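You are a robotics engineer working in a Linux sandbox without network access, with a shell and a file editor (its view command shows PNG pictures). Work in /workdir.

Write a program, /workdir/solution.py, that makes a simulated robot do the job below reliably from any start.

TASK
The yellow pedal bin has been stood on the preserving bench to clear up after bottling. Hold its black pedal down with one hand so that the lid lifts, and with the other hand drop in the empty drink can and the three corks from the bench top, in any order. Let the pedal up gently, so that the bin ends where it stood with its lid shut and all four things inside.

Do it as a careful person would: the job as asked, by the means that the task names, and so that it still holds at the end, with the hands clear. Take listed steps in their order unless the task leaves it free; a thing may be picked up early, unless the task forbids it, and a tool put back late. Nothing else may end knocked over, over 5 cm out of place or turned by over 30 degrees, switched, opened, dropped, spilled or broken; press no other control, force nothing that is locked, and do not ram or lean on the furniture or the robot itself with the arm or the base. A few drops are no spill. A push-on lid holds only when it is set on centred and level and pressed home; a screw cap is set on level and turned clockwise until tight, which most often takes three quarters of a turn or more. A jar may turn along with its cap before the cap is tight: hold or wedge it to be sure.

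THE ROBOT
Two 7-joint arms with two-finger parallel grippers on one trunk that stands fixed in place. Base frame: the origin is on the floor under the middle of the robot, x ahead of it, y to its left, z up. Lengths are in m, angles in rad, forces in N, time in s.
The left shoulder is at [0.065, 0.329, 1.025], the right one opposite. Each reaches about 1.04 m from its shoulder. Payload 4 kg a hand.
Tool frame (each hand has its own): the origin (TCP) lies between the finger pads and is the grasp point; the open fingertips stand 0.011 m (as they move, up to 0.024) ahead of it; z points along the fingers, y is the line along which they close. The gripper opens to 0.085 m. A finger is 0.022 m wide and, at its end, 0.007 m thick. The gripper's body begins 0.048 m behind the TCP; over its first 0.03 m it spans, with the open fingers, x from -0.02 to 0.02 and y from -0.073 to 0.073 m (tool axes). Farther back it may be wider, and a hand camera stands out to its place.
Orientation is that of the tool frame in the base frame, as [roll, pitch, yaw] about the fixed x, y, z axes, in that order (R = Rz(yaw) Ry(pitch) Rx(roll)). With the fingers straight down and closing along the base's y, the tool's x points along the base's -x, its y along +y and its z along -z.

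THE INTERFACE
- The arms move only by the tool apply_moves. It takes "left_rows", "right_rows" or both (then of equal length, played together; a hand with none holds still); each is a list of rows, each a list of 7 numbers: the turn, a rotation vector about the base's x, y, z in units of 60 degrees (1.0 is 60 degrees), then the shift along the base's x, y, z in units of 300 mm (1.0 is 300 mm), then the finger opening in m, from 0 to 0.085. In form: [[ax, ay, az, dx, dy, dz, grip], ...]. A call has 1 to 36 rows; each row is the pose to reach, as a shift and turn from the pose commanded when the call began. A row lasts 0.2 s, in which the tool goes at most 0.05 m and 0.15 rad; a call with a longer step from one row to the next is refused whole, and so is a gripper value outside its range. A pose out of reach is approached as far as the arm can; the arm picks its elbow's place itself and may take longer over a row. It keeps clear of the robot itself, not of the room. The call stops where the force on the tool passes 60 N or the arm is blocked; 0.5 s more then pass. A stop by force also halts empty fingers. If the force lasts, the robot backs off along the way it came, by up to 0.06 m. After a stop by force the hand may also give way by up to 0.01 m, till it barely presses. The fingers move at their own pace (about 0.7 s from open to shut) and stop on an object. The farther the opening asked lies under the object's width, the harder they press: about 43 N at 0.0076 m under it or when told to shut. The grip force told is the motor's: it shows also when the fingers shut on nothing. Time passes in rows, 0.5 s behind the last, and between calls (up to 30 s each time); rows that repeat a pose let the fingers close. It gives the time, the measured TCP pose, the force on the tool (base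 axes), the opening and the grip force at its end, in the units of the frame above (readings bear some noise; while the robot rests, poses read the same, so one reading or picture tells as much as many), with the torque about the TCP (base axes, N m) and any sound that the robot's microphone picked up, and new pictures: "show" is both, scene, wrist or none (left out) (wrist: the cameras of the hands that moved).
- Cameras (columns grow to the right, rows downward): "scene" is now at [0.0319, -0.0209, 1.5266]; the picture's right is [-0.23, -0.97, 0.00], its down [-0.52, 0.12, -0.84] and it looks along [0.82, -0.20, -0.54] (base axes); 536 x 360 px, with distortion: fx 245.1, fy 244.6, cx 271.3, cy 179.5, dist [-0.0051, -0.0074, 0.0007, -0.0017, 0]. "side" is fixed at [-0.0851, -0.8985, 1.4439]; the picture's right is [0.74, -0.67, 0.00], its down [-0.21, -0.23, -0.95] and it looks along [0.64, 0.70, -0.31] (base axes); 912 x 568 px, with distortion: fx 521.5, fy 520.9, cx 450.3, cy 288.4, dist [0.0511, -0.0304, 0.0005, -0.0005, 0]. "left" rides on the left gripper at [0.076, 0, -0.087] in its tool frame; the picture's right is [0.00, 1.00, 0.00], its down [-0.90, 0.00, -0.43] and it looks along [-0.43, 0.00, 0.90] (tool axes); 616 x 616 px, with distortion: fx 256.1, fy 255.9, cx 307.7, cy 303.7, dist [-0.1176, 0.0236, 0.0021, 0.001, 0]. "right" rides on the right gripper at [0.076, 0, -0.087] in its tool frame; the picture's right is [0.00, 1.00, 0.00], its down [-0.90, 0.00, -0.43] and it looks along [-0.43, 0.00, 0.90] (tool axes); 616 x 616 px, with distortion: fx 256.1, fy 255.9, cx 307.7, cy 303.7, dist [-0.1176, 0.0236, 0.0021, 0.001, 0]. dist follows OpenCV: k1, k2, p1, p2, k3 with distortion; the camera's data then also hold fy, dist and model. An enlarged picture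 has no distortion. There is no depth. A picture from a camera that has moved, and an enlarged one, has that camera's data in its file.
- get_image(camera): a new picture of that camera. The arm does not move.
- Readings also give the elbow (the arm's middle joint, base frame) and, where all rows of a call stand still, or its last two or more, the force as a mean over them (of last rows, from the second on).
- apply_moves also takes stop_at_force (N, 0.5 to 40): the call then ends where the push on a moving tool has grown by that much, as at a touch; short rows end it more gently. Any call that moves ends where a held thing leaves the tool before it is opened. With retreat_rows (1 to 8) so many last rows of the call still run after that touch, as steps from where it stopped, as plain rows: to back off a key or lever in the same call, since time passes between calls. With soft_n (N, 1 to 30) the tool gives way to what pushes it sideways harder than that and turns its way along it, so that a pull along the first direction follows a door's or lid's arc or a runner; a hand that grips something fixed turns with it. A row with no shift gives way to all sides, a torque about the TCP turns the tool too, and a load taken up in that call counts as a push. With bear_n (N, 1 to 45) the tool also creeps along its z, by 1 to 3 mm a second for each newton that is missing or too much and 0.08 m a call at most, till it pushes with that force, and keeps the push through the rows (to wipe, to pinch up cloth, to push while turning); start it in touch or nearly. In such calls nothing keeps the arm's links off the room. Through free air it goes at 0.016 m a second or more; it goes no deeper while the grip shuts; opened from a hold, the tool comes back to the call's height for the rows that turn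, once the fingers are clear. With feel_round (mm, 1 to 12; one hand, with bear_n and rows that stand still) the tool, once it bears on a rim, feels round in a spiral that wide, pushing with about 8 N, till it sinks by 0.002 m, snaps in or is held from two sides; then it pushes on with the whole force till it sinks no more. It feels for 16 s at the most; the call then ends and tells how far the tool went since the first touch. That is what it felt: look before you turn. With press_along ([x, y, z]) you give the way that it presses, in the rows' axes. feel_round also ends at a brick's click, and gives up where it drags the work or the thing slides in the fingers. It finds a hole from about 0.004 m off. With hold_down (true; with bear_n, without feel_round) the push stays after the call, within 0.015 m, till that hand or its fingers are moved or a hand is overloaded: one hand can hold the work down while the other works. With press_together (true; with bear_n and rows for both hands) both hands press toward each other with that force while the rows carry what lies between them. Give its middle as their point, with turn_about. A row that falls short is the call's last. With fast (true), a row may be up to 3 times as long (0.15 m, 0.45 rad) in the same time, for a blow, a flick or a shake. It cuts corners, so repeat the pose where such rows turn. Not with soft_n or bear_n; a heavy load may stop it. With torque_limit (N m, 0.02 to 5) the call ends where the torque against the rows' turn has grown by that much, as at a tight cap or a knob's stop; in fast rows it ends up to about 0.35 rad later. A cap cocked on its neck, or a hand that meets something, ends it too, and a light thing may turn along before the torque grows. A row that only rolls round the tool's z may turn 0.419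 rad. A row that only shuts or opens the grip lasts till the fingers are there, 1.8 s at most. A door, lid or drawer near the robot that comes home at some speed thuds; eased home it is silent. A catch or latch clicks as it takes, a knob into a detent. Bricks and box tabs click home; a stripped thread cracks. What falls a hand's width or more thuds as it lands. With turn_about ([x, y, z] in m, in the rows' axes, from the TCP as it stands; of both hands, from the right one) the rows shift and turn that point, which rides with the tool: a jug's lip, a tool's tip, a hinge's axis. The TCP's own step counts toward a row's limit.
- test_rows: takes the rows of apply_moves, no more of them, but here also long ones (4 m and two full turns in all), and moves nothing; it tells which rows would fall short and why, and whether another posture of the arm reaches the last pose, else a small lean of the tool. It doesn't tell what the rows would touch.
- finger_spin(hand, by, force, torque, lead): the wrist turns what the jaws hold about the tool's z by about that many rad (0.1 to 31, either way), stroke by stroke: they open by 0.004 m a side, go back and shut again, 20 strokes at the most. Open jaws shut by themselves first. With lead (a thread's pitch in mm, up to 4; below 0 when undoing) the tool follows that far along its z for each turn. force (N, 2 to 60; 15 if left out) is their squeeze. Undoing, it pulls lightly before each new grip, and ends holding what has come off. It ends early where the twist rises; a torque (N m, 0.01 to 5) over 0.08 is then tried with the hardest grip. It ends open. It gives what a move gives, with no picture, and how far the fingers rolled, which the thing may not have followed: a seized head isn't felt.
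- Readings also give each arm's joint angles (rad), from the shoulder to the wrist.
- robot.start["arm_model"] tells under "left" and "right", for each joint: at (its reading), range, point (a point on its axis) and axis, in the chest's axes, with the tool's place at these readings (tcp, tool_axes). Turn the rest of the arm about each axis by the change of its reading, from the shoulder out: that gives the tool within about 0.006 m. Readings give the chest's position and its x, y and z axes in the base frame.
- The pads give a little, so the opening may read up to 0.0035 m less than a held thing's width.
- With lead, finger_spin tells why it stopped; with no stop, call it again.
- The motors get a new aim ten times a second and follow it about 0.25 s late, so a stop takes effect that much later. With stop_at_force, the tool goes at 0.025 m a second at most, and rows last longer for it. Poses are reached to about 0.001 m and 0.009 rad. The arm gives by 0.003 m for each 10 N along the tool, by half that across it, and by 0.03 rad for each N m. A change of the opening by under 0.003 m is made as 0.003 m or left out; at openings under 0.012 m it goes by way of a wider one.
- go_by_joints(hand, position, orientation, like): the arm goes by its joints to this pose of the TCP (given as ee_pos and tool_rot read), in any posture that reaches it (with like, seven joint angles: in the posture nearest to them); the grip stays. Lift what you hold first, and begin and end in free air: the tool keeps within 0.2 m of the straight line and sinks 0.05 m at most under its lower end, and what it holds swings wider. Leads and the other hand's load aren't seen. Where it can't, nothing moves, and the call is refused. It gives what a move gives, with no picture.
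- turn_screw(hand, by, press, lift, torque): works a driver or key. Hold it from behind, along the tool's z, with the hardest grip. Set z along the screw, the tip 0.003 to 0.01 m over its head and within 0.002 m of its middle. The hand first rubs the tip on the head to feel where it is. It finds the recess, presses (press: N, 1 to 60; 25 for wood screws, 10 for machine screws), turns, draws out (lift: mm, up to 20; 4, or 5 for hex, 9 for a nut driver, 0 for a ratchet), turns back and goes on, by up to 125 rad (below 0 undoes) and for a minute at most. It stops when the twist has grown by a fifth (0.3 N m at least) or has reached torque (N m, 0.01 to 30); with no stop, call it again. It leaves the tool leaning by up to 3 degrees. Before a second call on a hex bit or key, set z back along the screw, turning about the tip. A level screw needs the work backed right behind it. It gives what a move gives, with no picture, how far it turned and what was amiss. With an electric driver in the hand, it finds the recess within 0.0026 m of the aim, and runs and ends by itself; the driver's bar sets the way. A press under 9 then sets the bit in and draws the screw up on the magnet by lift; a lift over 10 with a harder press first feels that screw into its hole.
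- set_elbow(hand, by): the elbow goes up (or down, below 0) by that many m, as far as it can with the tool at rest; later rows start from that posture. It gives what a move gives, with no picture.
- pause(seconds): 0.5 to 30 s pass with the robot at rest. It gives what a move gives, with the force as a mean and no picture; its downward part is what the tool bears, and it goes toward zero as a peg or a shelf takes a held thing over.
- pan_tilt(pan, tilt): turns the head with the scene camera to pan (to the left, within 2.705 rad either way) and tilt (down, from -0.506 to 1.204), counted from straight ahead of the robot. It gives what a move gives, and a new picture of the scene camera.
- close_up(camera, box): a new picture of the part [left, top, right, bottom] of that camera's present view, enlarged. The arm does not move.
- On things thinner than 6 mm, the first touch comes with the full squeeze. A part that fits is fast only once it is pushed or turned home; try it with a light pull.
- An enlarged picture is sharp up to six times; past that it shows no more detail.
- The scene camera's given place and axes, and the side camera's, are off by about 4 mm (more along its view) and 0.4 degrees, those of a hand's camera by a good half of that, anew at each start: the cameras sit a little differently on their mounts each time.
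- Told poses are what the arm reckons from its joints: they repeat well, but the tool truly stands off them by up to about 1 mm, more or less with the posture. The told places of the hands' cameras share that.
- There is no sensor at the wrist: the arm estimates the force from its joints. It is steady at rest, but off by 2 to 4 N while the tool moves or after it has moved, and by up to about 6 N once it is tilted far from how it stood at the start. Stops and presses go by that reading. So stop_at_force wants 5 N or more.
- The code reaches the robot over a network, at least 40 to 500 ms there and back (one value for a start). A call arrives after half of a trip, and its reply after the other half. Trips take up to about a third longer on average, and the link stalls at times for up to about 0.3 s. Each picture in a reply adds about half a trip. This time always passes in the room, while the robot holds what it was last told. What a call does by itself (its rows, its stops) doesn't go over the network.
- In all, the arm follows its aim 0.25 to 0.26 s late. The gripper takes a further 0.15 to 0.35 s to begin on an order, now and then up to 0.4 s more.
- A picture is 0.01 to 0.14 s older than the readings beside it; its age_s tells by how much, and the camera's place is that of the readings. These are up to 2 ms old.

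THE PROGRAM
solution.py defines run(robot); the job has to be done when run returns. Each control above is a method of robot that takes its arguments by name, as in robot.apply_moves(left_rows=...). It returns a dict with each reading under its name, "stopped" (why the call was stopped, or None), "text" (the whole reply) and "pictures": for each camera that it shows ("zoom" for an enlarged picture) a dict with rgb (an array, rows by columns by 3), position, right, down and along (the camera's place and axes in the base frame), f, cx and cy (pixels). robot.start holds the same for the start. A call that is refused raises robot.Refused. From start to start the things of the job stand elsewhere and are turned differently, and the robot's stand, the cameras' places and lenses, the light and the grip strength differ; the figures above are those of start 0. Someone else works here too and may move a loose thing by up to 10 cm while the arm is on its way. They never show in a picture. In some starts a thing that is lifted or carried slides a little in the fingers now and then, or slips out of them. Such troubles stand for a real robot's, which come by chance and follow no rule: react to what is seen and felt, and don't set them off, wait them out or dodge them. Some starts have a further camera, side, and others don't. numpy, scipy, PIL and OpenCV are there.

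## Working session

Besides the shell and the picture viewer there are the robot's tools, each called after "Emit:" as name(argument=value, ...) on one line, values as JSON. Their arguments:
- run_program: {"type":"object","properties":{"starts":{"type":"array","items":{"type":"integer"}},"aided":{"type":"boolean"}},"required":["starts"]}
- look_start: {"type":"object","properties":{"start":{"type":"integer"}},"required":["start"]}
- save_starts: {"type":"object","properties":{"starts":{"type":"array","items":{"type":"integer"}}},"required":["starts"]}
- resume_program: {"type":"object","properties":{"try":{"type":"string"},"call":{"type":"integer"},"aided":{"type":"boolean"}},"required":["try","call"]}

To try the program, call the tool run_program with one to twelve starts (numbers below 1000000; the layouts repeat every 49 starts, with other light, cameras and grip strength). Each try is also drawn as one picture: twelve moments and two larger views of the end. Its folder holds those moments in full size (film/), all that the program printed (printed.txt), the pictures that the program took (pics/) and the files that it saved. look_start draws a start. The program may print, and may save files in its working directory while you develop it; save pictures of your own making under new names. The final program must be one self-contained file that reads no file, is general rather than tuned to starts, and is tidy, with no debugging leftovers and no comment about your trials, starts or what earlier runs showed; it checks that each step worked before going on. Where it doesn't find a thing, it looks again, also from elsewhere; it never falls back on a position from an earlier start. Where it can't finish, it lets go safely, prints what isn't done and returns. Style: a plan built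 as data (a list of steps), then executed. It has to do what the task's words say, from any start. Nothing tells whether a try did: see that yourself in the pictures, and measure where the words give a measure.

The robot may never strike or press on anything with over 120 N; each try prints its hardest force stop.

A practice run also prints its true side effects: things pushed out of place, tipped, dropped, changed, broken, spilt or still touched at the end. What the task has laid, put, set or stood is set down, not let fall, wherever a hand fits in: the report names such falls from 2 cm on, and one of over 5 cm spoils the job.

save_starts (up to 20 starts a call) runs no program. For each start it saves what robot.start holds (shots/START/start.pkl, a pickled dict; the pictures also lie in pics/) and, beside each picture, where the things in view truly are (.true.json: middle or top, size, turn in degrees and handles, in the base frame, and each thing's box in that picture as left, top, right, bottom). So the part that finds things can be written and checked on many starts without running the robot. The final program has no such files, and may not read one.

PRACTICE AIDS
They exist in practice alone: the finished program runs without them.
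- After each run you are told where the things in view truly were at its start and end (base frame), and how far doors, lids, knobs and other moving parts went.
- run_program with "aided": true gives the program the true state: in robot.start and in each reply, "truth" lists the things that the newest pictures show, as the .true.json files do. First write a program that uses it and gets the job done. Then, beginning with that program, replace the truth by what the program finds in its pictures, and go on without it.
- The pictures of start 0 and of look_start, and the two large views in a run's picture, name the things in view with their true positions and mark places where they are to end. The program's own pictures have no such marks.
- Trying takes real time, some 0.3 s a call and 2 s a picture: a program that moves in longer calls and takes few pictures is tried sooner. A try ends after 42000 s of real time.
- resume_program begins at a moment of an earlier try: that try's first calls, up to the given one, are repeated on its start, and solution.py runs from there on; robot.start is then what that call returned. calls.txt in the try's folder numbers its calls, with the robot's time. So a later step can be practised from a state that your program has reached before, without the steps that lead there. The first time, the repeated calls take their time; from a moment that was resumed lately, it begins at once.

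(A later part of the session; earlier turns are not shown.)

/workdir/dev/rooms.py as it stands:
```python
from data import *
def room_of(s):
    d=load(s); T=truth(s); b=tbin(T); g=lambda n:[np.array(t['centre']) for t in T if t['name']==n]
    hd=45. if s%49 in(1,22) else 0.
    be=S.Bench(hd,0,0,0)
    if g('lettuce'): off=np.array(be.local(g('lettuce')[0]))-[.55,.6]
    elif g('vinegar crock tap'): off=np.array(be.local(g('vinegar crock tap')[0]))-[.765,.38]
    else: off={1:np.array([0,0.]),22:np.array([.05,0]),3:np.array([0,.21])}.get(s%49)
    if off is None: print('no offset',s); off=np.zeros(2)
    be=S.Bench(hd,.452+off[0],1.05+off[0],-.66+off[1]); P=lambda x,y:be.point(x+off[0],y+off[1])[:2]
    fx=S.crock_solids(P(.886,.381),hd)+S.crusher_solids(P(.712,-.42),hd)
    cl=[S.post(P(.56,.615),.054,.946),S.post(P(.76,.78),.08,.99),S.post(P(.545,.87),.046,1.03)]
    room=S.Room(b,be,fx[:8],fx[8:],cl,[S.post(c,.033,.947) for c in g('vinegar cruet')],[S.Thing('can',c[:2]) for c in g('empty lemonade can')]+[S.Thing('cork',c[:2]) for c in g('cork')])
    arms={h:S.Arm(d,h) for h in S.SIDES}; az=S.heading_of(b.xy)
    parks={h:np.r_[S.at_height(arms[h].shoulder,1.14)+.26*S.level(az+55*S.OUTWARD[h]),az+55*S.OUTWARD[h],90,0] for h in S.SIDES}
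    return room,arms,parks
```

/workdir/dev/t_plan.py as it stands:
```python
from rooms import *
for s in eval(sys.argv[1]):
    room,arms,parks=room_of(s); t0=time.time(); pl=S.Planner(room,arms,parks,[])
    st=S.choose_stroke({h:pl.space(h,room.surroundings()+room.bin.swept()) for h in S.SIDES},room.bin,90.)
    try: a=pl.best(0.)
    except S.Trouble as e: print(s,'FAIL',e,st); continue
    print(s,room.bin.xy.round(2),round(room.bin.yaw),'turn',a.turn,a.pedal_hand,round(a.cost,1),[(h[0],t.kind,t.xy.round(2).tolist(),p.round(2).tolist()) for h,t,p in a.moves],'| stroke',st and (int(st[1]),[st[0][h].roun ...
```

```bash
cd /workdir && for s in 22 6 19 33; do echo "=== $s"; cut -c1-230 runs/019_start$s/trace.txt | grep -v '^ease\|^press ' | head -110; done
```

```text
=== 22
step get_ready [] 0.0
step survey [] 22.7
crock None 0.0
cruet [0.28 0.56] 0.3831679931448959
crock [0.385 0.937] 0.3530906599139639
cruet [0.277 0.569] 0.3445681952674741
crock None 0.0
cruet [0.267 0.557] 0.48494221099437407
Approach(turn=np.float64(0.0), pedal_hand='right', cost=np.float64(5.419620488720404), moves=[('left', Thing(kind='can', xy=array([0.576, 0.216]), lying=None, rough=True), array([0.486, 0.485]))], things=[Thing(kind='cork', xy=arr
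step move_over ['left', Thing(kind='can', xy=array([0.576, 0.216]), lying=None, rough=True), array([0.486, 0.485])] 64.4
head error [ 0.001 -0.001]
head error [0.001 0.001]
head error [0.005 0.004]
step press_pedal ['right'] 144.7
   [ 85 apply_moves 187.5 None ['heard: click'] ]
step drop_in ['left', Thing(kind='cork', xy=array([0.344, 0.435]), lying=None, rough=False)] 191.9
   [ 102 apply_moves 225.3 None ['heard: thud'] ]
step drop_in ['left', Thing(kind='can', xy=array([0.489, 0.483]), lying=None, rough=False)] 227.4
   [ 119 apply_moves 264.2 None ['heard: thud, thud'] ]
step drop_in ['left', Thing(kind='cork', xy=array([0.528, 0.359]), lying=None, rough=False)] 266.3
   [ 136 apply_moves 302.6 None ['heard: thud'] ]
step drop_in ['left', Thing(kind='cork', xy=array([0.662, 0.597]), lying=None, rough=False)] 304.7
   [ 153 apply_moves 340.4 None ['heard: thud'] ]
step put_back [] 343.3
step park [] 343.3
step ease_pedal_up [] 353.3
step park [] 442.8
step check_lid_shut [] 457.1
step survey [] 458.5
crock None 0.0
cruet [0.288 0.563] 0.5975411129775992
crock [0.393 0.938] 0.35589397328013395
crock [0.095 0.871] 0.000114444548648816
Approach(turn=0.0, pedal_hand='', cost=10.0, moves=[], things=[])
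step turn_back [] 499.6
step park [] 499.6
=== 6
step get_ready [] 0.0
step survey [] 16.9
crock [0.915 0.409] 0.18803040178837105
cruet [0.571 0.408] 0.800319786922554
crock [0.945 0.427] 0.33417994842984167
crock [0.915 0.409] 0.18803040178837105
Approach(turn=np.float64(-75.0), pedal_hand='right', cost=np.float64(9.298797333685652), moves=[('right', Thing(kind='can', xy=array([ 0.616, -0.207]), lying=None, rough=True), array([ 0.576, -0.107]))], things=[Thing(kind='cork',
step move_over ['right', Thing(kind='can', xy=array([ 0.616, -0.207]), lying=None, rough=True), array([ 0.576, -0.107])] 48.4
head error [-0.007  0.004]
step turn_bin [np.float64(-75.0)] 75.2
squeeze [array([-15.5,  19.8,   0.2]), array([ 11.1, -19.6,   0.9])]
arc [array([ 1.2, 22.6,  1.3]), array([ -1.5, -24.1,   2.2])]
stroke -45.0 {'left': array([118.804,   0.96 , -66.196,  26.   ,   0.   ]), 'right': array([-61.196,   0.96 ,  78.804,  26.   ,   0.   ])} turned -40.63276647368548 off [0.003 0.002]
squeeze [array([-13.2,  21.1,   0.6]), array([  7.3, -22.3,  -0.1])]
arc [array([-0.9, 22.5, -0.4]), array([  2.2, -21. ,   1.7])]
stroke -38.185815029238356 {'left': array([118.8 ,   0.96, -66.2 ,  26.  ,   0.  ]), 'right': array([-66.2 ,   0.96,  78.8 ,  26.  ,   0.  ])} turned -72.46690770554144 off [0.014 0.003]
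squeeze [array([-9.3, 20.1,  2. ]), array([  2. , -22.6,   2.5])]
arc [array([-1.9, 20.6, -0.1]), array([  9.3, -18.1,   0.2])]
stroke -2.814546993842839 {'left': array([103.694,   0.96 , -66.306,  26.   ,   0.   ]), 'right': array([-76.306,   0.96 ,  78.694,  14.   ,   0.   ])} turned -72.17297713424225 off [0.002 0.001]
step press_pedal ['right'] 175.7
   [ 107 apply_moves 199.8 None ['heard: click'] ]
step drop_in ['left', Thing(kind='cork', xy=array([0.551, 0.214]), lying=None, rough=True)] 203.2
head error [ 0.005 -0.005]
   [ 128 apply_moves 236.4 None ['heard: thud'] ]
step drop_in ['left', Thing(kind='can', xy=array([ 0.575, -0.106]), lying=None, rough=False)] 238.9
hop go_by_joints was refused: it found no way there; nothing moved
   [ 148 apply_moves 272.2 None ['heard: thud, thud'] ]
step drop_in ['left', Thing(kind='cork', xy=array([0.566, 0.33 ]), lying=None, rough=False)] 274.0
head error [0.001 0.008]
   [ 173 apply_moves 318.0 None ['heard: thud'] ]
step drop_in ['left', Thing(kind='cork', xy=array([0.544, 0.536]), lying=None, rough=False)] 319.8
hop go_by_joints was refused: it found no way there; nothing moved
   [ 195 apply_moves 364.0 None ['heard: thud'] ]
step put_back [] 365.8
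step park [] 365.8
step ease_pedal_up [] 380.1
step park [] 446.6
step check_lid_shut [] 455.1
step survey [] 456.2
crock [0.921 0.421] 0.16794050068646116
cruet [0.569 0.415] 0.8028923789550618
crock [0.942 0.438] 0.32183938451814925
crock [0.921 0.421] 0.16794050068646116
Approach(turn=0.0, pedal_hand='', cost=10.0, moves=[], things=[])
step turn_back [] 488.2
squeeze [array([ 9.9, 22.4,  0. ]), array([-10.1, -24.4,   4.4])]
arc [array([-3. , 21.6, -0.1]), array([  4.5, -21.6,   2. ])]
stroke 45.0 {'left': array([ 73.99,   0.96, -66.01,  26.  ,   0.  ]), 'right': array([-111.01,    0.96,   78.99,   14.  ,    0.  ])} turned -25.47817372194268 off [-0.002  0.001]
squeeze [array([ 6.3, 22.3, -0.5]), array([-10.3, -26. ,   3.8])]
arc [array([-2.3, 23.1, -0.5]), array([ -0.3, -22.9,   1.5])]
stroke 28.309081913269644 {'left': array([ 78.888,   0.96 , -66.112,  26.   ,   0.   ]), 'right': array([-101.112,    0.96 ,   78.888,   14.   ,    0.   ])} turned 2.561994460209861 off [0.004 0.004]
step park [] 574.6
=== 19
step get_ready [] 0.0
step survey [] 16.8
crock [0.913 0.393] 0.40437849331311837
cruet [0.567 0.426] 0.7981369172911434
crock [0.904 0.385] 0.38989650573565177
crock [0.913 0.393] 0.40437849331311837
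Approach(turn=np.float64(0.0), pedal_hand='right', cost=np.float64(2.2407404751614965), moves=[], things=[Thing(kind='can', xy=array([ 0.568, -0.235]), lying=None, rough=True), Thing(kind='cork', xy=array([0.618, 0.162]), lying=No
step press_pedal ['right'] 39.3
   [ 38 apply_moves 68.6 None ['heard: click'] ]
step drop_in ['left', Thing(kind='can', xy=array([ 0.568, -0.235]), lying=None, rough=True)] 73.3
head error [-0.012 -0.001]
   [ 64 apply_moves 115.3 None ['heard: thud'] ]
step drop_in ['left', Thing(kind='cork', xy=array([0.606, 0.161]), lying=None, rough=True)] 117.1
head error [-0.003 -0.005]
   [ 87 apply_moves 161.9 None ['heard: thud'] ]
step drop_in ['left', Thing(kind='cork', xy=array([0.603, 0.299]), lying=None, rough=True)] 163.8
head error [ 0.    -0.002]
   [ 112 apply_moves 212.6 None ['heard: thud'] ]
step drop_in ['left', Thing(kind='cork', xy=array([0.851, 0.264]), lying=None, rough=False)] 214.5
   [ 123 apply_moves 235.8 stopped in row 2 (left hand): the force on the tool changed by as much as was asked; the commanded pose now lies on the row's line, as far along as the tool got [] ]
again 0.0006999999999999229 4.0
again 0.00039999999999995595 8.2
again 0.00029999999999996696 13.5
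step put_back [] 272.6
   [ 142 apply_moves 276.3 stopped in row 2 (left hand): the force on the tool changed by as much as was asked; the commanded pose now lies on the row's line, as far along as the tool got [] ]
again 0.00039999999999995595 3.0
again 9.999999999998899e-05 7.8
again 0.0 11.9
step park [] 283.9
step ease_pedal_up [] 295.7
   [ 166 apply_moves 329.1 None ['heard: thud'] ]
step park [] 355.4
step check_lid_shut [] 364.5
step survey [] 365.6
crock [0.935 0.41 ] 0.40279199729571197
cruet [0.552 0.417] 0.7824149406263804
crock [0.928 0.403] 0.3908714136128625
crock [0.935 0.41 ] 0.40279199729571197
Approach(turn=np.float64(0.0), pedal_hand='right', cost=np.float64(1.3936830466901489), moves=[], things=[Thing(kind='cork', xy=array([0.859, 0.265]), lying=None, rough=True)])
step press_pedal ['right'] 388.6
   [ 207 apply_moves 413.3 None ['heard: click'] ]
step drop_in ['left', Thing(kind='cork', xy=array([0.859, 0.265]), lying=None, rough=True)] 418.0
head error [-0.008 -0.   ]
step put_back [] 472.2
step park [] 481.4
step ease_pedal_up [] 494.4
step park [] 562.1
step check_lid_shut [] 571.1
step survey [] 572.2
crock [0.928 0.41 ] 0.4048144978290332
cruet [0.544 0.417] 0.7850112171491139
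crock [0.921 0.403] 0.39358408932896777
crock [0.928 0.41 ] 0.4048144978290332
Approach(turn=np.float64(0.0), pedal_hand='right', cost=np.float64(1.3908987641176154), moves=[], things=[Thing(kind='cork', xy=array([0.855, 0.256]), lying=None, rough=True)])
step press_pedal ['right'] 594.9
   [ 304 apply_moves 619.7 None ['heard: click'] ]
step drop_in ['left', Thing(kind='cork', xy=array([0.855, 0.256]), lying=None, rough=True)] 624.5
head error [0.005 0.003]
   [ 331 apply_moves 667.7 None ['heard: thud'] ]
step put_back [] 669.9
step park [] 669.9
step ease_pedal_up [] 683.5
   [ 351 apply_moves 716.9 None ['heard: thud'] ]
step park [] 743.1
step check_lid_shut [] 752.2
step survey [] 753.3
crock [0.932 0.412] 0.40267219740904675
cruet [0.549 0.419] 0.7880217169345767
crock [0.926 0.406] 0.392590551322116
crock [0.932 0.412] 0.40267219740904675
Approach(turn=0.0, pedal_hand='', cost=10.0, moves=[], things=[])
step turn_back [] 776.0
step park [] 776.0
=== 33
step get_ready [] 0.0
step survey [] 24.4
crock [0.93 0.34] 0.2878994382249282
cruet [0.597 0.128] 0.8674832057136336
crock [0.931 0.339] 0.2880281259198829
crock [0.93 0.34] 0.2878994382249282
Approach(turn=np.float64(60.0), pedal_hand='left', cost=np.float64(5.882753192252633), moves=[], things=[Thing(kind='cork', xy=array([ 0.544, -0.014]), lying=None, rough=True), Thing(kind='cork', xy=array([0.691, 0.032]), lying=No
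step turn_bin [np.float64(60.0)] 63.9
squeeze [array([ 4.6, 15.6,  0. ]), array([-16.1, -12.5,   6.1])]
arc [array([-3.2,  9.8, -0.7]), array([-7.9, -8.2,  3.3])]
stroke 30.0 {'left': array([ 73.444,   0.96 , -46.556,  14.   ,   0.   ]), 'right': array([-126.556,    0.96 ,   23.444,   26.   ,    0.   ])} turned 20.313894289285823 off [0.034 0.002]
squeeze [array([-4.1, 17.6, -0.7]), array([-15.6, -14.3,   2.7])]
arc [array([-1.3, 14.4,  0.5]), array([-3.2, -8.8,  1.7])]
stroke 20.0 {'left': array([ 78.724,   0.96 , -38.776,  14.   ,   0.   ]), 'right': array([-121.276,    0.96 ,   16.224,   26.   ,    0.   ])} turned 30.0500699160014 off [ 0.029 -0.   ]
squeeze [array([-0.4, 17.4,  1.4]), array([-12.5, -12. ,   4.1])]
arc [array([ 1.8, 11.4,  1.2]), array([-6. , -7.6,  2.3])]
stroke 15.0 {'left': array([ 78.531,   0.96 , -38.969,  14.   ,   0.   ]), 'right': array([-121.469,    0.96 ,   23.531,   26.   ,    0.   ])} turned 34.72801396381783 off [ 0.03 -0.  ]
squeeze [array([ 2.5, 16.7, -0.7]), array([-14.6, -11.4,   3.9])]
arc [array([ 0.6, 13.6,  1.9]), array([-4. , -8.4,  2.6])]
stroke 15.0 {'left': array([ 78.549,   0.96 , -38.951,  14.   ,   0.   ]), 'right': array([-121.451,    0.96 ,   23.549,   26.   ,    0.   ])} turned 38.66696093359383 off [0.019 0.   ]
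squeeze [array([ 0.8, 15.4, -0.9]), array([-12.7, -11.4,   3.2])]
arc [array([0. , 8.4, 0.2]), array([-7.7, -7.5,  2.6])]
stroke 20.0 {'left': array([ 78.442,   0.96 , -46.558,  14.   ,   0.   ]), 'right': array([-121.558,    0.96 ,   23.442,   26.   ,    0.   ])} turned 51.328438285970606 off [ 0.026 -0.   ]
squeeze [array([ 4. , 15.7, -0.9]), array([-13.2, -12.5,   3.9])]
arc [array([ 4.8, 12.2,  1.3]), array([ 0. , -7.8,  1.1])]
stroke 9.635068571143771 {'left': array([ 78.513,   0.96 , -38.987,  14.   ,   0.   ]), 'right': array([-116.487,    0.96 ,   23.513,   26.   ,    0.   ])} turned 43.41735952580791 off [0.025 0.   ]
squeeze [array([ 2.4, 17. , -0.4]), array([-12.5, -13.2,   2.8])]
arc [array([ 3.1, 12.7,  0.4]), array([-4.7, -6.5,  1.9])]
stroke 15.0 {'left': array([ 78.515,   0.96 , -38.985,  14.   ,   0.   ]), 'right': array([-121.485,    0.96 ,   23.515,   26.   ,    0.   ])} turned 49.79910828501974 off [ 0.026 -0.001]
squeeze [array([ 1.9, 16.2,  0.6]), array([-11.9, -11.5,   2.8])]
arc [array([ 1.1, 11.5, -0.6]), array([-2.1, -7.8,  1.8])]
stroke 11.334324127755842 {'left': array([ 78.463,   0.96 , -39.037,  14.   ,   0.   ]), 'right': array([-121.537,    0.96 ,   23.463,   26.   ,    0.   ])} turned 2.8529598948659576 off [ 0.021 -0.   ]
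squeeze [array([-1.2, 15.1, -1.4]), array([-11.6, -11.2,   4.3])]
arc [array([1.4, 9.7, 0. ]), array([-6.6, -7.8,  0.8])]
stroke 20.0 {'left': array([ 78.45,   0.96, -46.55,  14.  ,   0.  ]), 'right': array([-121.55,    0.96,   23.45,   26.  ,    0.  ])} turned 77.43649120574966 off [0.021 0.   ]
squeeze [array([-5.4, 18.6,  0.8]), array([ -6.5, -14. ,   2.7])]
arc [array([-1.6, 14.7,  0.7]), array([-4.3, -3.1,  0.6])]
stroke -19.373879117499623 {'left': array([ 98.475,   0.96 , -46.525,  14.   ,   0.   ]), 'right': array([-101.525,    0.96 ,   23.475,   26.   ,    0.   ])} turned 74.52464810073931 off [ 0.026 -0.005]
squeeze [array([-4.1, 17.7,  0.3]), array([ -6.9, -13. ,   3. ])]
arc [array([ 3.7, 12. , -0.2]), array([-3. , -1.2,  3.2])]
stroke -15.0 {'left': array([ 93.236,   0.96 , -39.264,  14.   ,   0.   ]), 'right': array([-106.764,    0.96 ,   23.236,   26.   ,    0.   ])} turned 75.1412892600047 off [ 0.033 -0.004]
squeeze [array([-5.6, 19.7,  0.3]), array([ -6.7, -14.2,   2.9])]
arc [array([ 1.1, 15.2, -0.3]), array([-0.8, -5.6,  2.2])]
stroke -16.823654733338554 {'left': array([ 98.371,   0.96 , -39.129,  14.   ,   0.   ]), 'right': array([-101.629,    0.96 ,   15.871,   26.   ,    0.   ])} turned 67.88368050405111 off [ 0.031 -0.001]
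squeeze [array([-3. , 17.3,  0.3]), array([ -7.8, -12.3,   2.7])]
arc [array([ 7.2, 12.2, -0.3]), array([-3.6, -6.6,  2. ])]
stroke -8.759645004501238 {'left': array([ 88.487,   0.96 , -39.013,  14.   ,   0.   ]), 'right': array([-106.513,    0.96 ,   23.487,   26.   ,    0.   ])} turned 69.46209985420239 off [ 0.022 -0.   ]
squeeze [array([-4.3, 17.3,  0.4]), array([ -7.3, -13.7,   3.1])]
arc [array([ 3.2, 14.7, -0.4]), array([-3.9, -4.3,  2.4])]
stroke -10.513444282447102 {'left': array([ 93.46,   0.96, -39.04,  14.  ,   0.  ]), 'right': array([-106.54,    0.96,   23.46,   26.  ,    0.  ])} turned -1.6418454931634479 off [0.017 0.   ]
squeeze [array([ 2.7, 15.1, -0.6]), array([-11.6, -10.3,   3.7])]
arc [array([-0.2, 10. , -0.6]), array([-7.6, -7.3,  3.5])]
stroke 20.0 {'left': array([ 78.415,   0.96 , -46.585,  14.   ,   0.   ]), 'right': array([-121.585,    0.96 ,   23.415,   26.   ,    0.   ])} turned 69.01350566660572 off [ 0.022 -0.002]
squeeze [array([-3.1, 18.8,  1. ]), array([ -6.8, -12.9,   3.6])]
arc [array([ 4.7, 13.3, -0.7]), array([-1.2, -7.4,  3. ])]
stroke -10.0 {'left': array([ 88.366,   0.96 , -39.134,  14.   ,   0.   ]), 'right': array([-106.634,    0.96 ,   30.866,   14.   ,    0.   ])} turned 76.10901279064178 off [ 0.02  -0.002]
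squeeze [array([-4.5, 18.1,  0.4]), array([ -7.9, -13.6,   2.6])]
arc [array([-0.4, 14.2,  0.1]), array([-2.4, -4.7,  3. ])]
stroke -17.898903100713095 {'left': array([ 98.352,   0.96 , -46.648,  14.   ,   0.   ]), 'right': array([-101.648,    0.96 ,   23.352,   26.   ,    0.   ])} turned 68.48311443809457 off [ 0.022 -0.004]
squeeze [array([-1.9, 18.1, -0.6]), array([ -9.1, -12.5,   2. ])]
arc [array([ 6.8, 15.9, -0.9]), array([ -3.7, -10.1,   3.8])]
stroke -9.425682708993971 {'left': array([ 88.213,   0.96 , -39.287,  14.   ,   0.   ]), 'right': array([-106.787,    0.96 ,   30.713,   14.   ,    0.   ])} turned -8.148757656036256 off [0.011 0.002]
squeeze [array([ 0.8, 17.4,  1.8]), array([-13.4, -11.8,   4. ])]
arc [array([ 4.5, 15.3,  0.6]), array([ -6.1, -10. ,   2.7])]
stroke 20.0 {'left': array([ 78.453,   0.96 , -46.547,  14.   ,   0.   ]), 'right': array([-121.547,    0.96 ,   23.453,   26.   ,    0.   ])} turned 80.3029496276929 off [0.01 0.  ]
squeeze [array([-6.8, 17.9,  2.2]), array([ -4.8, -12.5,   1.4])]
arc [array([-1.1, 12.5,  1.9]), array([-0.8, -7.4,  1.7])]
stroke -22.558832919658773 {'left': array([103.341,   0.96 , -46.659,  14.   ,   0.   ]), 'right': array([-96.659,   0.96 ,  23.341,  26.   ,   0.   ])} turned 67.56712556036183 off [ 0.021 -0.003]
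squeeze [array([-1.7, 17.2,  2. ]), array([ -8.9, -12.3,   2.5])]
arc [array([ 6. , 13.3, -0.8]), array([-2.6, -7.6,  1.5])]
stroke -8.407917289290923 {'left': array([ 88.257,   0.96 , -39.243,  14.   ,   0.   ]), 'right': array([-106.743,    0.96 ,   30.757,   14.   ,    0.   ])} turned -5.496264705854674 off [0.017 0.   ]
squeeze [array([ 1.9, 15.2,  0.8]), array([-11.6, -11.9,   2.7])]
arc [array([ 0.6, 10.3,  0.2]), array([-7.8, -6.5,  1.6])]
stroke 20.0 {'left': array([ 78.425,   0.96 , -46.575,  14.   ,   0.   ]), 'right': array([-121.575,    0.96 ,   23.425,   26.   ,    0.   ])} turned 67.36284624849738 off [ 0.023 -0.001]
squeeze [array([-2.6, 20.7,  0.8]), array([ -9.1, -11.9,   2.7])]
arc [array([ 6.5, 14.2,  0.4]), array([-3.4, -7.1,  0.8])]
stroke -8.180940276108196 {'left': array([ 88.398,   0.96 , -39.102,  14.   ,   0.   ]), 'right': array([-106.602,    0.96 ,   30.898,   14.   ,    0.   ])} turned 74.61574668498493 off [ 0.015 -0.001]
squeeze [array([-4.4, 17.8,  1.8]), array([ -4.8, -13.7,   2.1])]
arc [array([-1. , 15.1,  0.2]), array([-5.5, -7.1,  3.7])]
stroke -16.23971853887214 {'left': array([ 98.299,   0.96 , -46.701,  14.   ,   0.   ]), 'right': array([-101.701,    0.96 ,   23.299,   26.   ,    0.   ])} turned 65.61516324703602 off [ 0.017 -0.001]
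squeeze [array([-2.9, 17.6,  0.7]), array([ -9.4, -13.6,   1.6])]
arc [array([ 2.4, 15.1,  0.4]), array([ -1. , -11.3,   0.5])]
stroke -6.23907027448447 {'left': array([ 88.357,   0.96 , -46.643,  14.   ,   0.   ]), 'right': array([-106.643,    0.96 ,   30.857,   26.   ,    0.   ])} turned 57.330040154863255 off [0.011 0.002]
squeeze [array([-0.5, 16.5,  0. ]), array([ -9.6, -11.2,   1.8])]
arc [array([ 8.4, 16.6, -0.6]), array([-1.6, -9.5,  2. ])]
stroke 2.9666220501519387 {'left': array([ 78.47,   0.96, -46.53,  14.  ,   0.  ]), 'right': array([-111.53,    0.96,   30.97,   14.  ,    0.  ])} turned 63.90581845303639 off [0.004 0.002]
step press_pedal ['left'] 582.1
   [ 308 apply_moves 614.4 None ['heard: click'] ]
step drop_in ['right', Thing(kind='cork', xy=array([ 0.544, -0.014]), lying=None, rough=True)] 618.5
head error [ 0.005 -0.007]
   [ 328 apply_moves 655.0 None ['heard: thud'] ]
step drop_in ['right', Thing(kind='cork', xy=array([0.695, 0.024]), lying=None, rough=False)] 657.0
   [ 346 apply_moves 698.2 None ['heard: thud'] ]
step drop_in ['right', Thing(kind='cork', xy=array([ 0.663, -0.225]), lying=None, rough=False)] 700.2
   [ 357 go_by_joints 721.1 stopped (right hand): the held thing left the tool; the commanded pose is now the measured one [] ]
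again 0.0006000000000000449 0.4
again 0.0004999999999999449 4.1
again -0.00019999999999997797 7.0
head error [-0.009  0.003]
   [ 377 apply_moves 757.6 None ['heard: thud'] ]
step drop_in ['right', Thing(kind='can', xy=array([ 0.621, -0.366]), lying=None, rough=False)] 759.6
hop go_by_joints was refused: it found no way there; nothing moved
   [ 398 apply_moves 798.0 None ['heard: thud'] ]
step put_back [] 800.2
step park [] 800.2
step ease_pedal_up [] 813.3
step park [] 889.0
step check_lid_shut [] 901.2
step survey [] 902.5
crock [0.927 0.336] 0.2887726659466512
```

```bash
cd /workdir && for s in 43 36; do echo "=== $s"; cut -c1-230 runs/019_start$s/trace.txt | grep -v '^ease\|^press ' | head -34; done; cat dev/exp1.py; cat dev/show.py; grep -n "stopped" runs/019_start36/trace.txt | cut -c1-200
```

```text
=== 43
step get_ready [] 0.0
step survey [] 23.7
crock [0.962 0.41 ] 0.37666270123691603
cruet [0.609 0.215] 0.931651992984577
crock [0.95  0.399] 0.3547133909754414
crock [0.962 0.41 ] 0.37666270123691603
Approach(turn=np.float64(-60.0), pedal_hand='right', cost=np.float64(7.196215468372998), moves=[], things=[Thing(kind='cork', xy=array([ 0.546, -0.013]), lying=None, rough=True), Thing(kind='cork', xy=array([0.593, 0.133]), lying=
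step turn_bin [np.float64(-60.0)] 57.8
stroke -20.0 {'left': array([ 97.444,   0.96 , -42.556,  14.   ,   0.   ]), 'right': array([-102.556,    0.96 ,   19.944,   26.   ,    0.   ])} turned 0.0 off [0. 0.]
squeeze [array([-4.2, 17.1,  2.9]), array([ -2.5, -16.1,   1.7])]
arc [array([ 1.2, 15.4,  0.6]), array([  1.9, -14.2,   2.7])]
stroke -25.0 {'left': array([ 96.946,   0.96 , -43.054,  14.   ,   0.   ]), 'right': array([-98.054,   0.96 ,  26.946,  26.   ,   0.   ])} turned -19.158149120480743 off [0.015 0.   ]
squeeze [array([-2.6, 14.5,  1.7]), array([ -3.4, -16.6,   0.2])]
arc [array([ 0.9, 14.1,  3.1]), array([ 0.6, -7.9,  0.7])]
stroke -20.0 {'left': array([ 96.968,   0.96 , -43.032,  14.   ,   0.   ]), 'right': array([-103.032,    0.96 ,   19.468,   26.   ,    0.   ])} turned -30.31104227214496 off [ 0.022 -0.   ]
squeeze [array([-3.9, 15.9,  3.7]), array([ -3.7, -17.8,   1.7])]
arc [array([ 1.1, 12.5,  1.4]), array([ 1.1, -5.5,  0.9])]
stroke -20.0 {'left': array([ 96.991,   0.96 , -43.009,  14.   ,   0.   ]), 'right': array([-103.009,    0.96 ,   19.491,   26.   ,    0.   ])} turned -34.02441639634716 off [ 0.026 -0.003]
squeeze [array([-5. , 14.2,  1.5]), array([ -5.5, -15.5,   2.2])]
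arc [array([-0.1, 10.7,  1.4]), array([ 1.4, -4.8, -0.1])]
stroke -15.0 {'left': array([ 91.881,   0.96 , -43.119,  14.   ,   0.   ]), 'right': array([-108.119,    0.96 ,   19.381,   26.   ,    0.   ])} turned -33.8416904559852 off [ 0.027 -0.004]
squeeze [array([-3.2, 17. ,  3.4]), array([ -5.2, -16.4,   1.4])]
arc [array([ 4.8, 10.2,  2.5]), array([ 0.1, -6. ,  0.5])]
stroke -10.0 {'left': array([ 91.85,   0.96, -43.15,  14.  ,   0.  ]), 'right': array([-108.15,    0.96,   19.35,   26.  ,    0.  ])} turned -30.76571408856242 off [ 0.028 -0.001]
squeeze [array([-3.3, 15.3,  1.3]), array([ -5.5, -16.4,   2.1])]
arc [array([ 4.3, 10.4, -0.3]), array([ 0.2, -7.3, -0.8])]
stroke -10.0 {'left': array([ 92.015,   0.96 , -42.985,  14.   ,   0.   ]), 'right': array([-107.985,    0.96 ,   19.515,   26.   ,    0.   ])} turned -30.10631965012422 off [0.027 0.   ]
squeeze [array([-3.1, 16.6,  1.8]), array([ -5.9, -14.7,   1. ])]
arc [array([-0.1, 10.3,  1.5]), array([ 1.5, -3.3, -0.4])]
stroke -15.0 {'left': array([ 92.083,   0.96 , -42.917,  14.   ,   0.   ]), 'right': array([-107.917,    0.96 ,   19.583,   26.   ,    0.   ])} turned -33.95223220953932 off [ 0.031 -0.005]
squeeze [array([-2.8, 14. ,  1.9]), array([ -5.3, -15.2,   1.5])]
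arc [array([ 4.6, 12.4,  2.5]), array([ -1.2, -10.7,   1.8])]
stroke -10.0 {'left': array([ 91.81,   0.96, -43.19,  14.  ,   0.  ]), 'right': array([-108.19,    0.96,   19.31,   26.  ,    0.  ])} turned -30.054894301136613 off [ 0.027 -0.001]
squeeze [array([-3.8, 15. ,  1.6]), array([ -4.7, -16.2,   1.2])]
=== 36
step get_ready [] 0.0
step survey [] 16.9
crock [0.949 0.337] 0.3956717258244021
cruet [0.611 0.393] 0.7416185250049218
crock [0.95  0.334] 0.3939975756347451
crock [0.949 0.337] 0.3956717258244021
Approach(turn=np.float64(-60.0), pedal_hand='right', cost=np.float64(7.128036400383808), moves=[], things=[Thing(kind='can', xy=array([ 0.555, -0.124]), lying=None, rough=True), Thing(kind='cork', xy=array([0.616, 0.023]), lying=N
step turn_bin [np.float64(-60.0)] 48.8
squeeze [array([-6.7, 15.7,  1.9]), array([  5.2, -15.7,  -1.7])]
arc [array([-1.3, 13.4, -0.7]), array([  1.7, -11.9,  -0.4])]
stroke -25.0 {'left': array([103.889,   0.96 , -38.611,  14.   ,   0.   ]), 'right': array([-96.111,   0.96 ,  16.389,  14.   ,   0.   ])} turned -128.82200972912776 off [0.008 0.001]
squeeze [array([ 2.8, 13.1,  0.8]), array([-10.6, -11.9,   0.6])]
arc [array([ 2.8, 11.5,  0.4]), array([ -4.7, -10.5,   0.3])]
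stroke 20.0 {'left': array([ 79.054,   0.96 , -38.446,  14.   ,   0.   ]), 'right': array([-120.946,    0.96 ,   24.054,   14.   ,    0.   ])} turned -116.83280599757501 off [0.015 0.005]
squeeze [array([ 2.8, 13.9,  0.6]), array([-10.9, -13.2,   1.2])]
arc [array([0.5, 8.1, 0.6]), array([-3.8, -6.1,  0.3])]
stroke 25.0 {'left': array([ 79.376,   0.96 , -38.124,  14.   ,   0.   ]), 'right': array([-120.624,    0.96 ,   16.876,   14.   ,    0.   ])} turned -100.81491717479895 off [ 0.027 -0.   ]
squeeze [array([ 0.6, 14.5, -0.2]), array([ -9.9, -11.7,   1. ])]
arc [array([-1.4,  6.5,  1. ]), array([-3. , -6.4,  1. ])]
stroke 20.0 {'left': array([ 79.227,   0.96 , -38.273,  14.   ,   0.   ]), 'right': array([-120.773,    0.96 ,   16.727,   14.   ,    0.   ])} turned -99.49429426898385 off [ 0.031 -0.001]
squeeze [array([-5.4, 17.5,  0.7]), array([-21.7, -11.7,   3.1])]
arc [array([4. , 9.9, 0.4]), array([-1.7, -6.9,  0.3])]
stroke 15.0 {'left': array([ 79.23,   0.96, -38.27,  14.  ,   0.  ]), 'right': array([-120.77,    0.96,   16.73,   14.  ,    0.  ])} turned -96.58723550267817 off [0.029 0.   ]
squeeze [array([-1.4, 15.6,  0.7]), array([-12.4, -11.1,   2.8])]
arc [array([ 0.3,  8.7, -0.7]), array([-3.8, -7. , -0.1])]
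stroke 20.0 {'left': array([ 79.265,   0.96 , -38.235,  14.   ,   0.   ]), 'right': array([-120.735,    0.96 ,   16.765,   14.   ,    0.   ])} turned -86.36655693835715 off [ 0.024 -0.   ]
squeeze [array([ 0.8, 13.3, -0.5]), array([ -9.4, -11.6,  -0.1])]
arc [array([0.4, 4.2, 0.2]), array([-9.8, -6. , -0.9])]
stroke 20.0 {'left': array([ 79.198,   0.96 , -38.302,  14.   ,   0.   ]), 'right': array([-120.802,    0.96 ,   16.698,   14.   ,    0.   ])} turned -83.12005478579465 off [ 0.026 -0.001]
squeeze [array([-0.5, 14.6,  1.2]), array([-16.9, -11. ,   3.2])]
arc [array([-0.5,  3.5,  0.1]), array([-9.9, -5.1,  1.6])]
stroke 20.0 {'left': array([ 79.15,   0.96, -38.35,  14.  ,   0.  ]), 'right': array([-120.85,    0.96,   16.65,   14.  ,    0.  ])} turned -83.71145243003198 off [ 0.027 -0.001]
squeeze [array([-0.3, 15.2, -0.4]), array([-20. , -11.2,   1.2])]
arc [array([-0.4,  4.2, -1. ]), array([-12.6,  -6.1,   0.3])]

def run(robot):
    import pickle, re
    np.set_printoptions(precision=3, suppress=True, linewidth=200)
    start, log = pickle.load(open('/workdir/runs/017_start19/log.pkl', 'rb'))
    st = dict(start)
    for n, k, o in log[:28]: st.update(o)
    st.update(robot.start)
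    class R:
        Refused = robot.Refused
        def __getattr__(s, n): return getattr(robot, n)
    r = R(); r.start = dict(st); r.start['arm_model'] = start['arm_model']; r.start['chest position'] = start['chest position']
    b = Body(r); a = b.arms['left']; t = [b.state['time']]
    def rep(name):
        o = b.state
        print(name, 'dt %.1f' % (o['time'] - t[0]), b.place('left'), b.read('left', 'joint angles').round(2), 'R', b.place('right'), b.read('right', 'wrist_force'), o['stopped'],
              [l for l in o['text'].splitlines() if not re.match(r'(left|right)[_ ]j|(left|right)_|time|chest|head', l)])
        t[0] = o['time']
    def gj(p):
        p = np.array(p, float); print('like', a.posture(p).round(2))
        try: b.take_posture('left', p); rep('gj')
        except Trouble as e: print(p, e)
    gj([.40, .45, 1.14, 20, 70, 0])
    gj([.45, .40, 1.12, 10, 60, 0])
    gj([.46, .39, 1.11, 10, 60, 0])
    gj([.52, .25, 0.98, -10, 60, 0])
    gj([.52, .25, 0.92, -10, 60, 0])
    gj([.52, .25, 0.895, -10, 60, 0])
    b.follow('left', [np.array([.52, .25, 0.98, -10, 60, 0])], FREE); rep('follow')
    b.follow('left', [np.array([.5, .1, 1.15, 20, 20, 0])], FREE); rep('follow')
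    b.call('set_elbow', hand='left', by=0.3); rep('elbow')
    b.call('set_elbow', hand='left', by=0.3); rep('elbow')
    gj([.5, .1, 1.15, 20, 20, 0])
    gj([.55, -.02, 1.28, 8, 12, 0])
    gj([.60, -.05, 1.28, 8, 12, 0])
    gj([.67, -.04, 1.28, 8, 12, 0])
    gj([.55, -.02, 1.28, 8, 12, 0])
    gj([.52, -.02, 1.10, -10, 20, 0])
    gj([.55, -.02, 1.10, -10, 20, 0])
from logs import *
d=sys.argv[1]; a,b=int(sys.argv[2]),int(sys.argv[3]); sides=sys.argv[4:] or S.SIDES
start,log=calls(d)
from scipy.spatial.transform import Rotation as R
def ang(o,h):
    M=R.from_euler('xyz',o[h+'_tool_rot']).as_matrix(); z=M[:,2]
    return round(float(S.heading_of(z))),round(float(np.degrees(-np.arcsin(z[2]))))
for i,(n,k,o) in enumerate(log,1):
    if a<=i<=b:
        if isinstance(o,str): print(i,n,'REFUSED',o[:100]); continue
        s=f'{i} {n[:9]} t={o.get("time")}'
        if n=='apply_moves':
            for h in sides:
                if h+'_rows' in k:
                    r=np.array(k[h+'_rows']); s+=f' {h[0]} n={len(r)} d={(r[-1,3:6]*.3).round(3)} g={r[-1,6]:.3f} -> {np.round(o[h+"_ee_pos"],3)} {ang(o,h)} F={np.round(o[h+"_wrist_force"],0)} gap={o[h+"_finger_gap"]:.4f} gf={o[h+"_grip_force"]:.0f}'
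                    if 'J' in sys.argv[0:1] or len(sys.argv)>4: s+=f' J={np.round(o[h+"_joint angles"],2)}'
            if o.get('stopped'): s+=' STOP '+o['stopped'][:70]
            if o.get('heard'): s+=' heard '+str(o['heard'])
        else: s+=' '+str({kk:(np.round(v,2) if not isinstance(v,str) else v) for kk,v in k.items()})[:90]
        print(s)
112:   [ 371 apply_moves 657.0 stopped in row 5 (right hand): the force on the tool changed by as much as was asked; the commanded pose now lies on the row's line, as far along as the tool got [] ]
470:   [ 1466 apply_moves 2567.4 stopped in row 5 (right hand): the force on the tool passed its limit at 66 N (the readings are from after the stop); the commanded pose is now the measured one [] ]
474:   [ 1475 apply_moves 2580.7 stopped in row 6 (right hand): the force on the tool passed its limit at 68 N (the readings are from after the stop); the commanded pose is now the measured one [] ]
478:   [ 1484 apply_moves 2594.3 stopped in row 7 (right hand): the force on the tool passed its limit at 68 N (the readings are from after the stop); the commanded pose is now the measured one [] ]
482:   [ 1493 apply_moves 2608.2 stopped in row 8 (right hand): the force on the tool passed its limit at 65 N (the readings are from after the stop); the commanded pose is now the measured one [] ]
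489:   [ 1512 apply_moves 2639.1 stopped in row 9 (right hand): the force on the tool passed its limit at 69 N (the readings are from after the stop); the commanded pose is now the measured one [] ]
```

View /workdir/runs/019_start43/film.png

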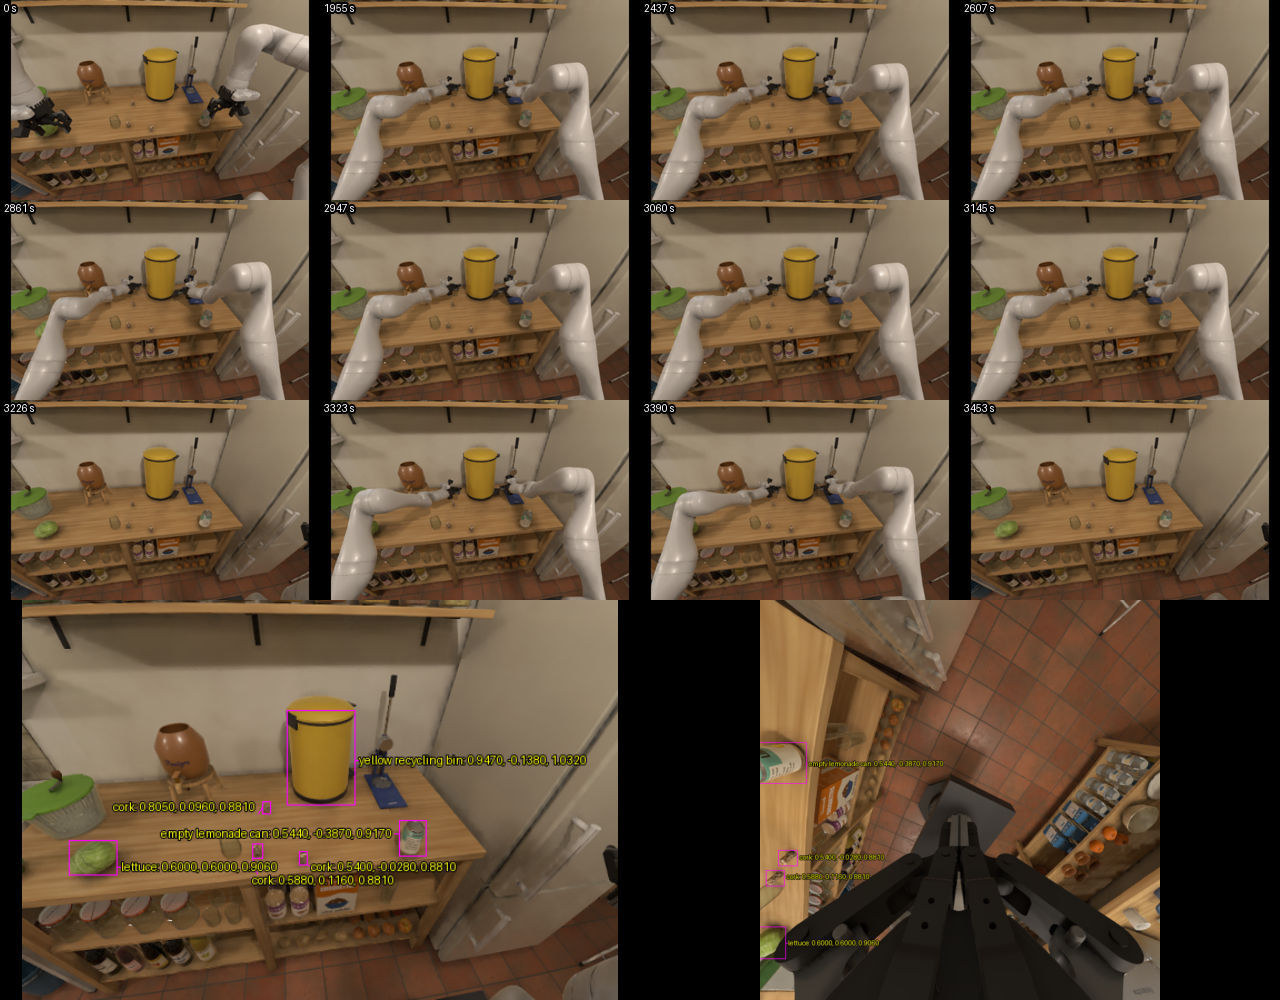

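```bash
cd /workdir/dev && nproc && (for s in 1 3 4 6 9 27 33 34 36 42 43 45 47; do echo $s; done | xargs -P 4 -I{} python3 t_plan.py "[{}]") 2>&1 | sort -n
```

```text
2
1 [0.54 0.41] 61 turn 135.0 right 10.2 [] | stroke (45, [[97.41, 1.0, -27.59, 26.0], [-87.59, 1.0, 87.41, 26.0]]) 29
3 [0.87 0.11] 62 turn 30.0 left 5.2 [] | stroke (45, [[72.04, 0.96, -42.96, 14.0], [-122.96, 0.96, 34.54, 26.0]]) 4
4 [0.86 0.16] -10 turn -60.0 right 6.2 [] | stroke (20, [[115.22, 0.96, -17.28, 26.0], [-84.78, 0.96, 52.72, 14.0]]) 5
6 [0.73 0.18] -4 turn -60.0 right 9.2 [('r', 'can', [0.61, -0.2], [0.57, -0.06])] | stroke (45, [[83.52, 0.96, -58.98, 26.0], [-106.48, 0.96, 78.52, 26.0]]) 17
9 [0.86 0.04] 25 turn 75.0 left 8.6 [('l', 'cork', [0.6, 0.4], [0.56, 0.08])] | stroke (45, [[82.73, 0.96, -39.77, 26.0], [-107.27, 0.96, 52.73, 14.0]]) 14
27 [0.88 0.  ] 51 turn 60.0 left 7.3 [] | stroke (45, [[80.07, 0.96, -34.93, 14.0], [-114.93, 0.96, 50.07, 26.0]]) 10
33 [ 0.92 -0.2 ] 30 turn 60.0 left 6.2 [] | stroke (30, [[73.0, 0.96, -47.0, 14.0], [-127.0, 0.96, 23.0, 26.0]]) 5
34 [ 0.84 -0.1 ] -62 turn 135.0 left 7.4 [] | stroke (45, [[62.89, 0.96, -57.11, 26.0], [-137.11, 0.96, 35.39, 26.0]]) 14
36 [ 0.94 -0.19] -89 turn -30.0 right 6.5 [] | stroke (20, [[78.75, 0.96, -38.75, 14.0], [-121.25, 0.96, 23.75, 14.0]]) 5
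42 [ 0.92 -0.08] -56 turn -60.0 right 7.2 [] | stroke (40, [[75.13, 0.96, -39.87, 26.0], [-124.87, 0.96, 37.63, 26.0]]) 9
43 [ 0.94 -0.14] -69 turn -60.0 right 7.3 [] | stroke (20, [[76.62, 0.96, -43.38, 14.0], [-123.38, 0.96, 26.62, 26.0]]) 7
45 [ 0.7  -0.01] 2 turn -90.0 right 6.9 [] | stroke (45, [[79.27, 0.96, -73.23, 26.0], [-105.73, 0.96, 79.27, 26.0]]) 6
47 [ 0.89 -0.1 ] -46 turn -60.0 right 5.3 [] | stroke (25, [[68.7, 0.96, -48.8, 14.0], [-126.3, 0.96, 21.2, 26.0]]) 3
```

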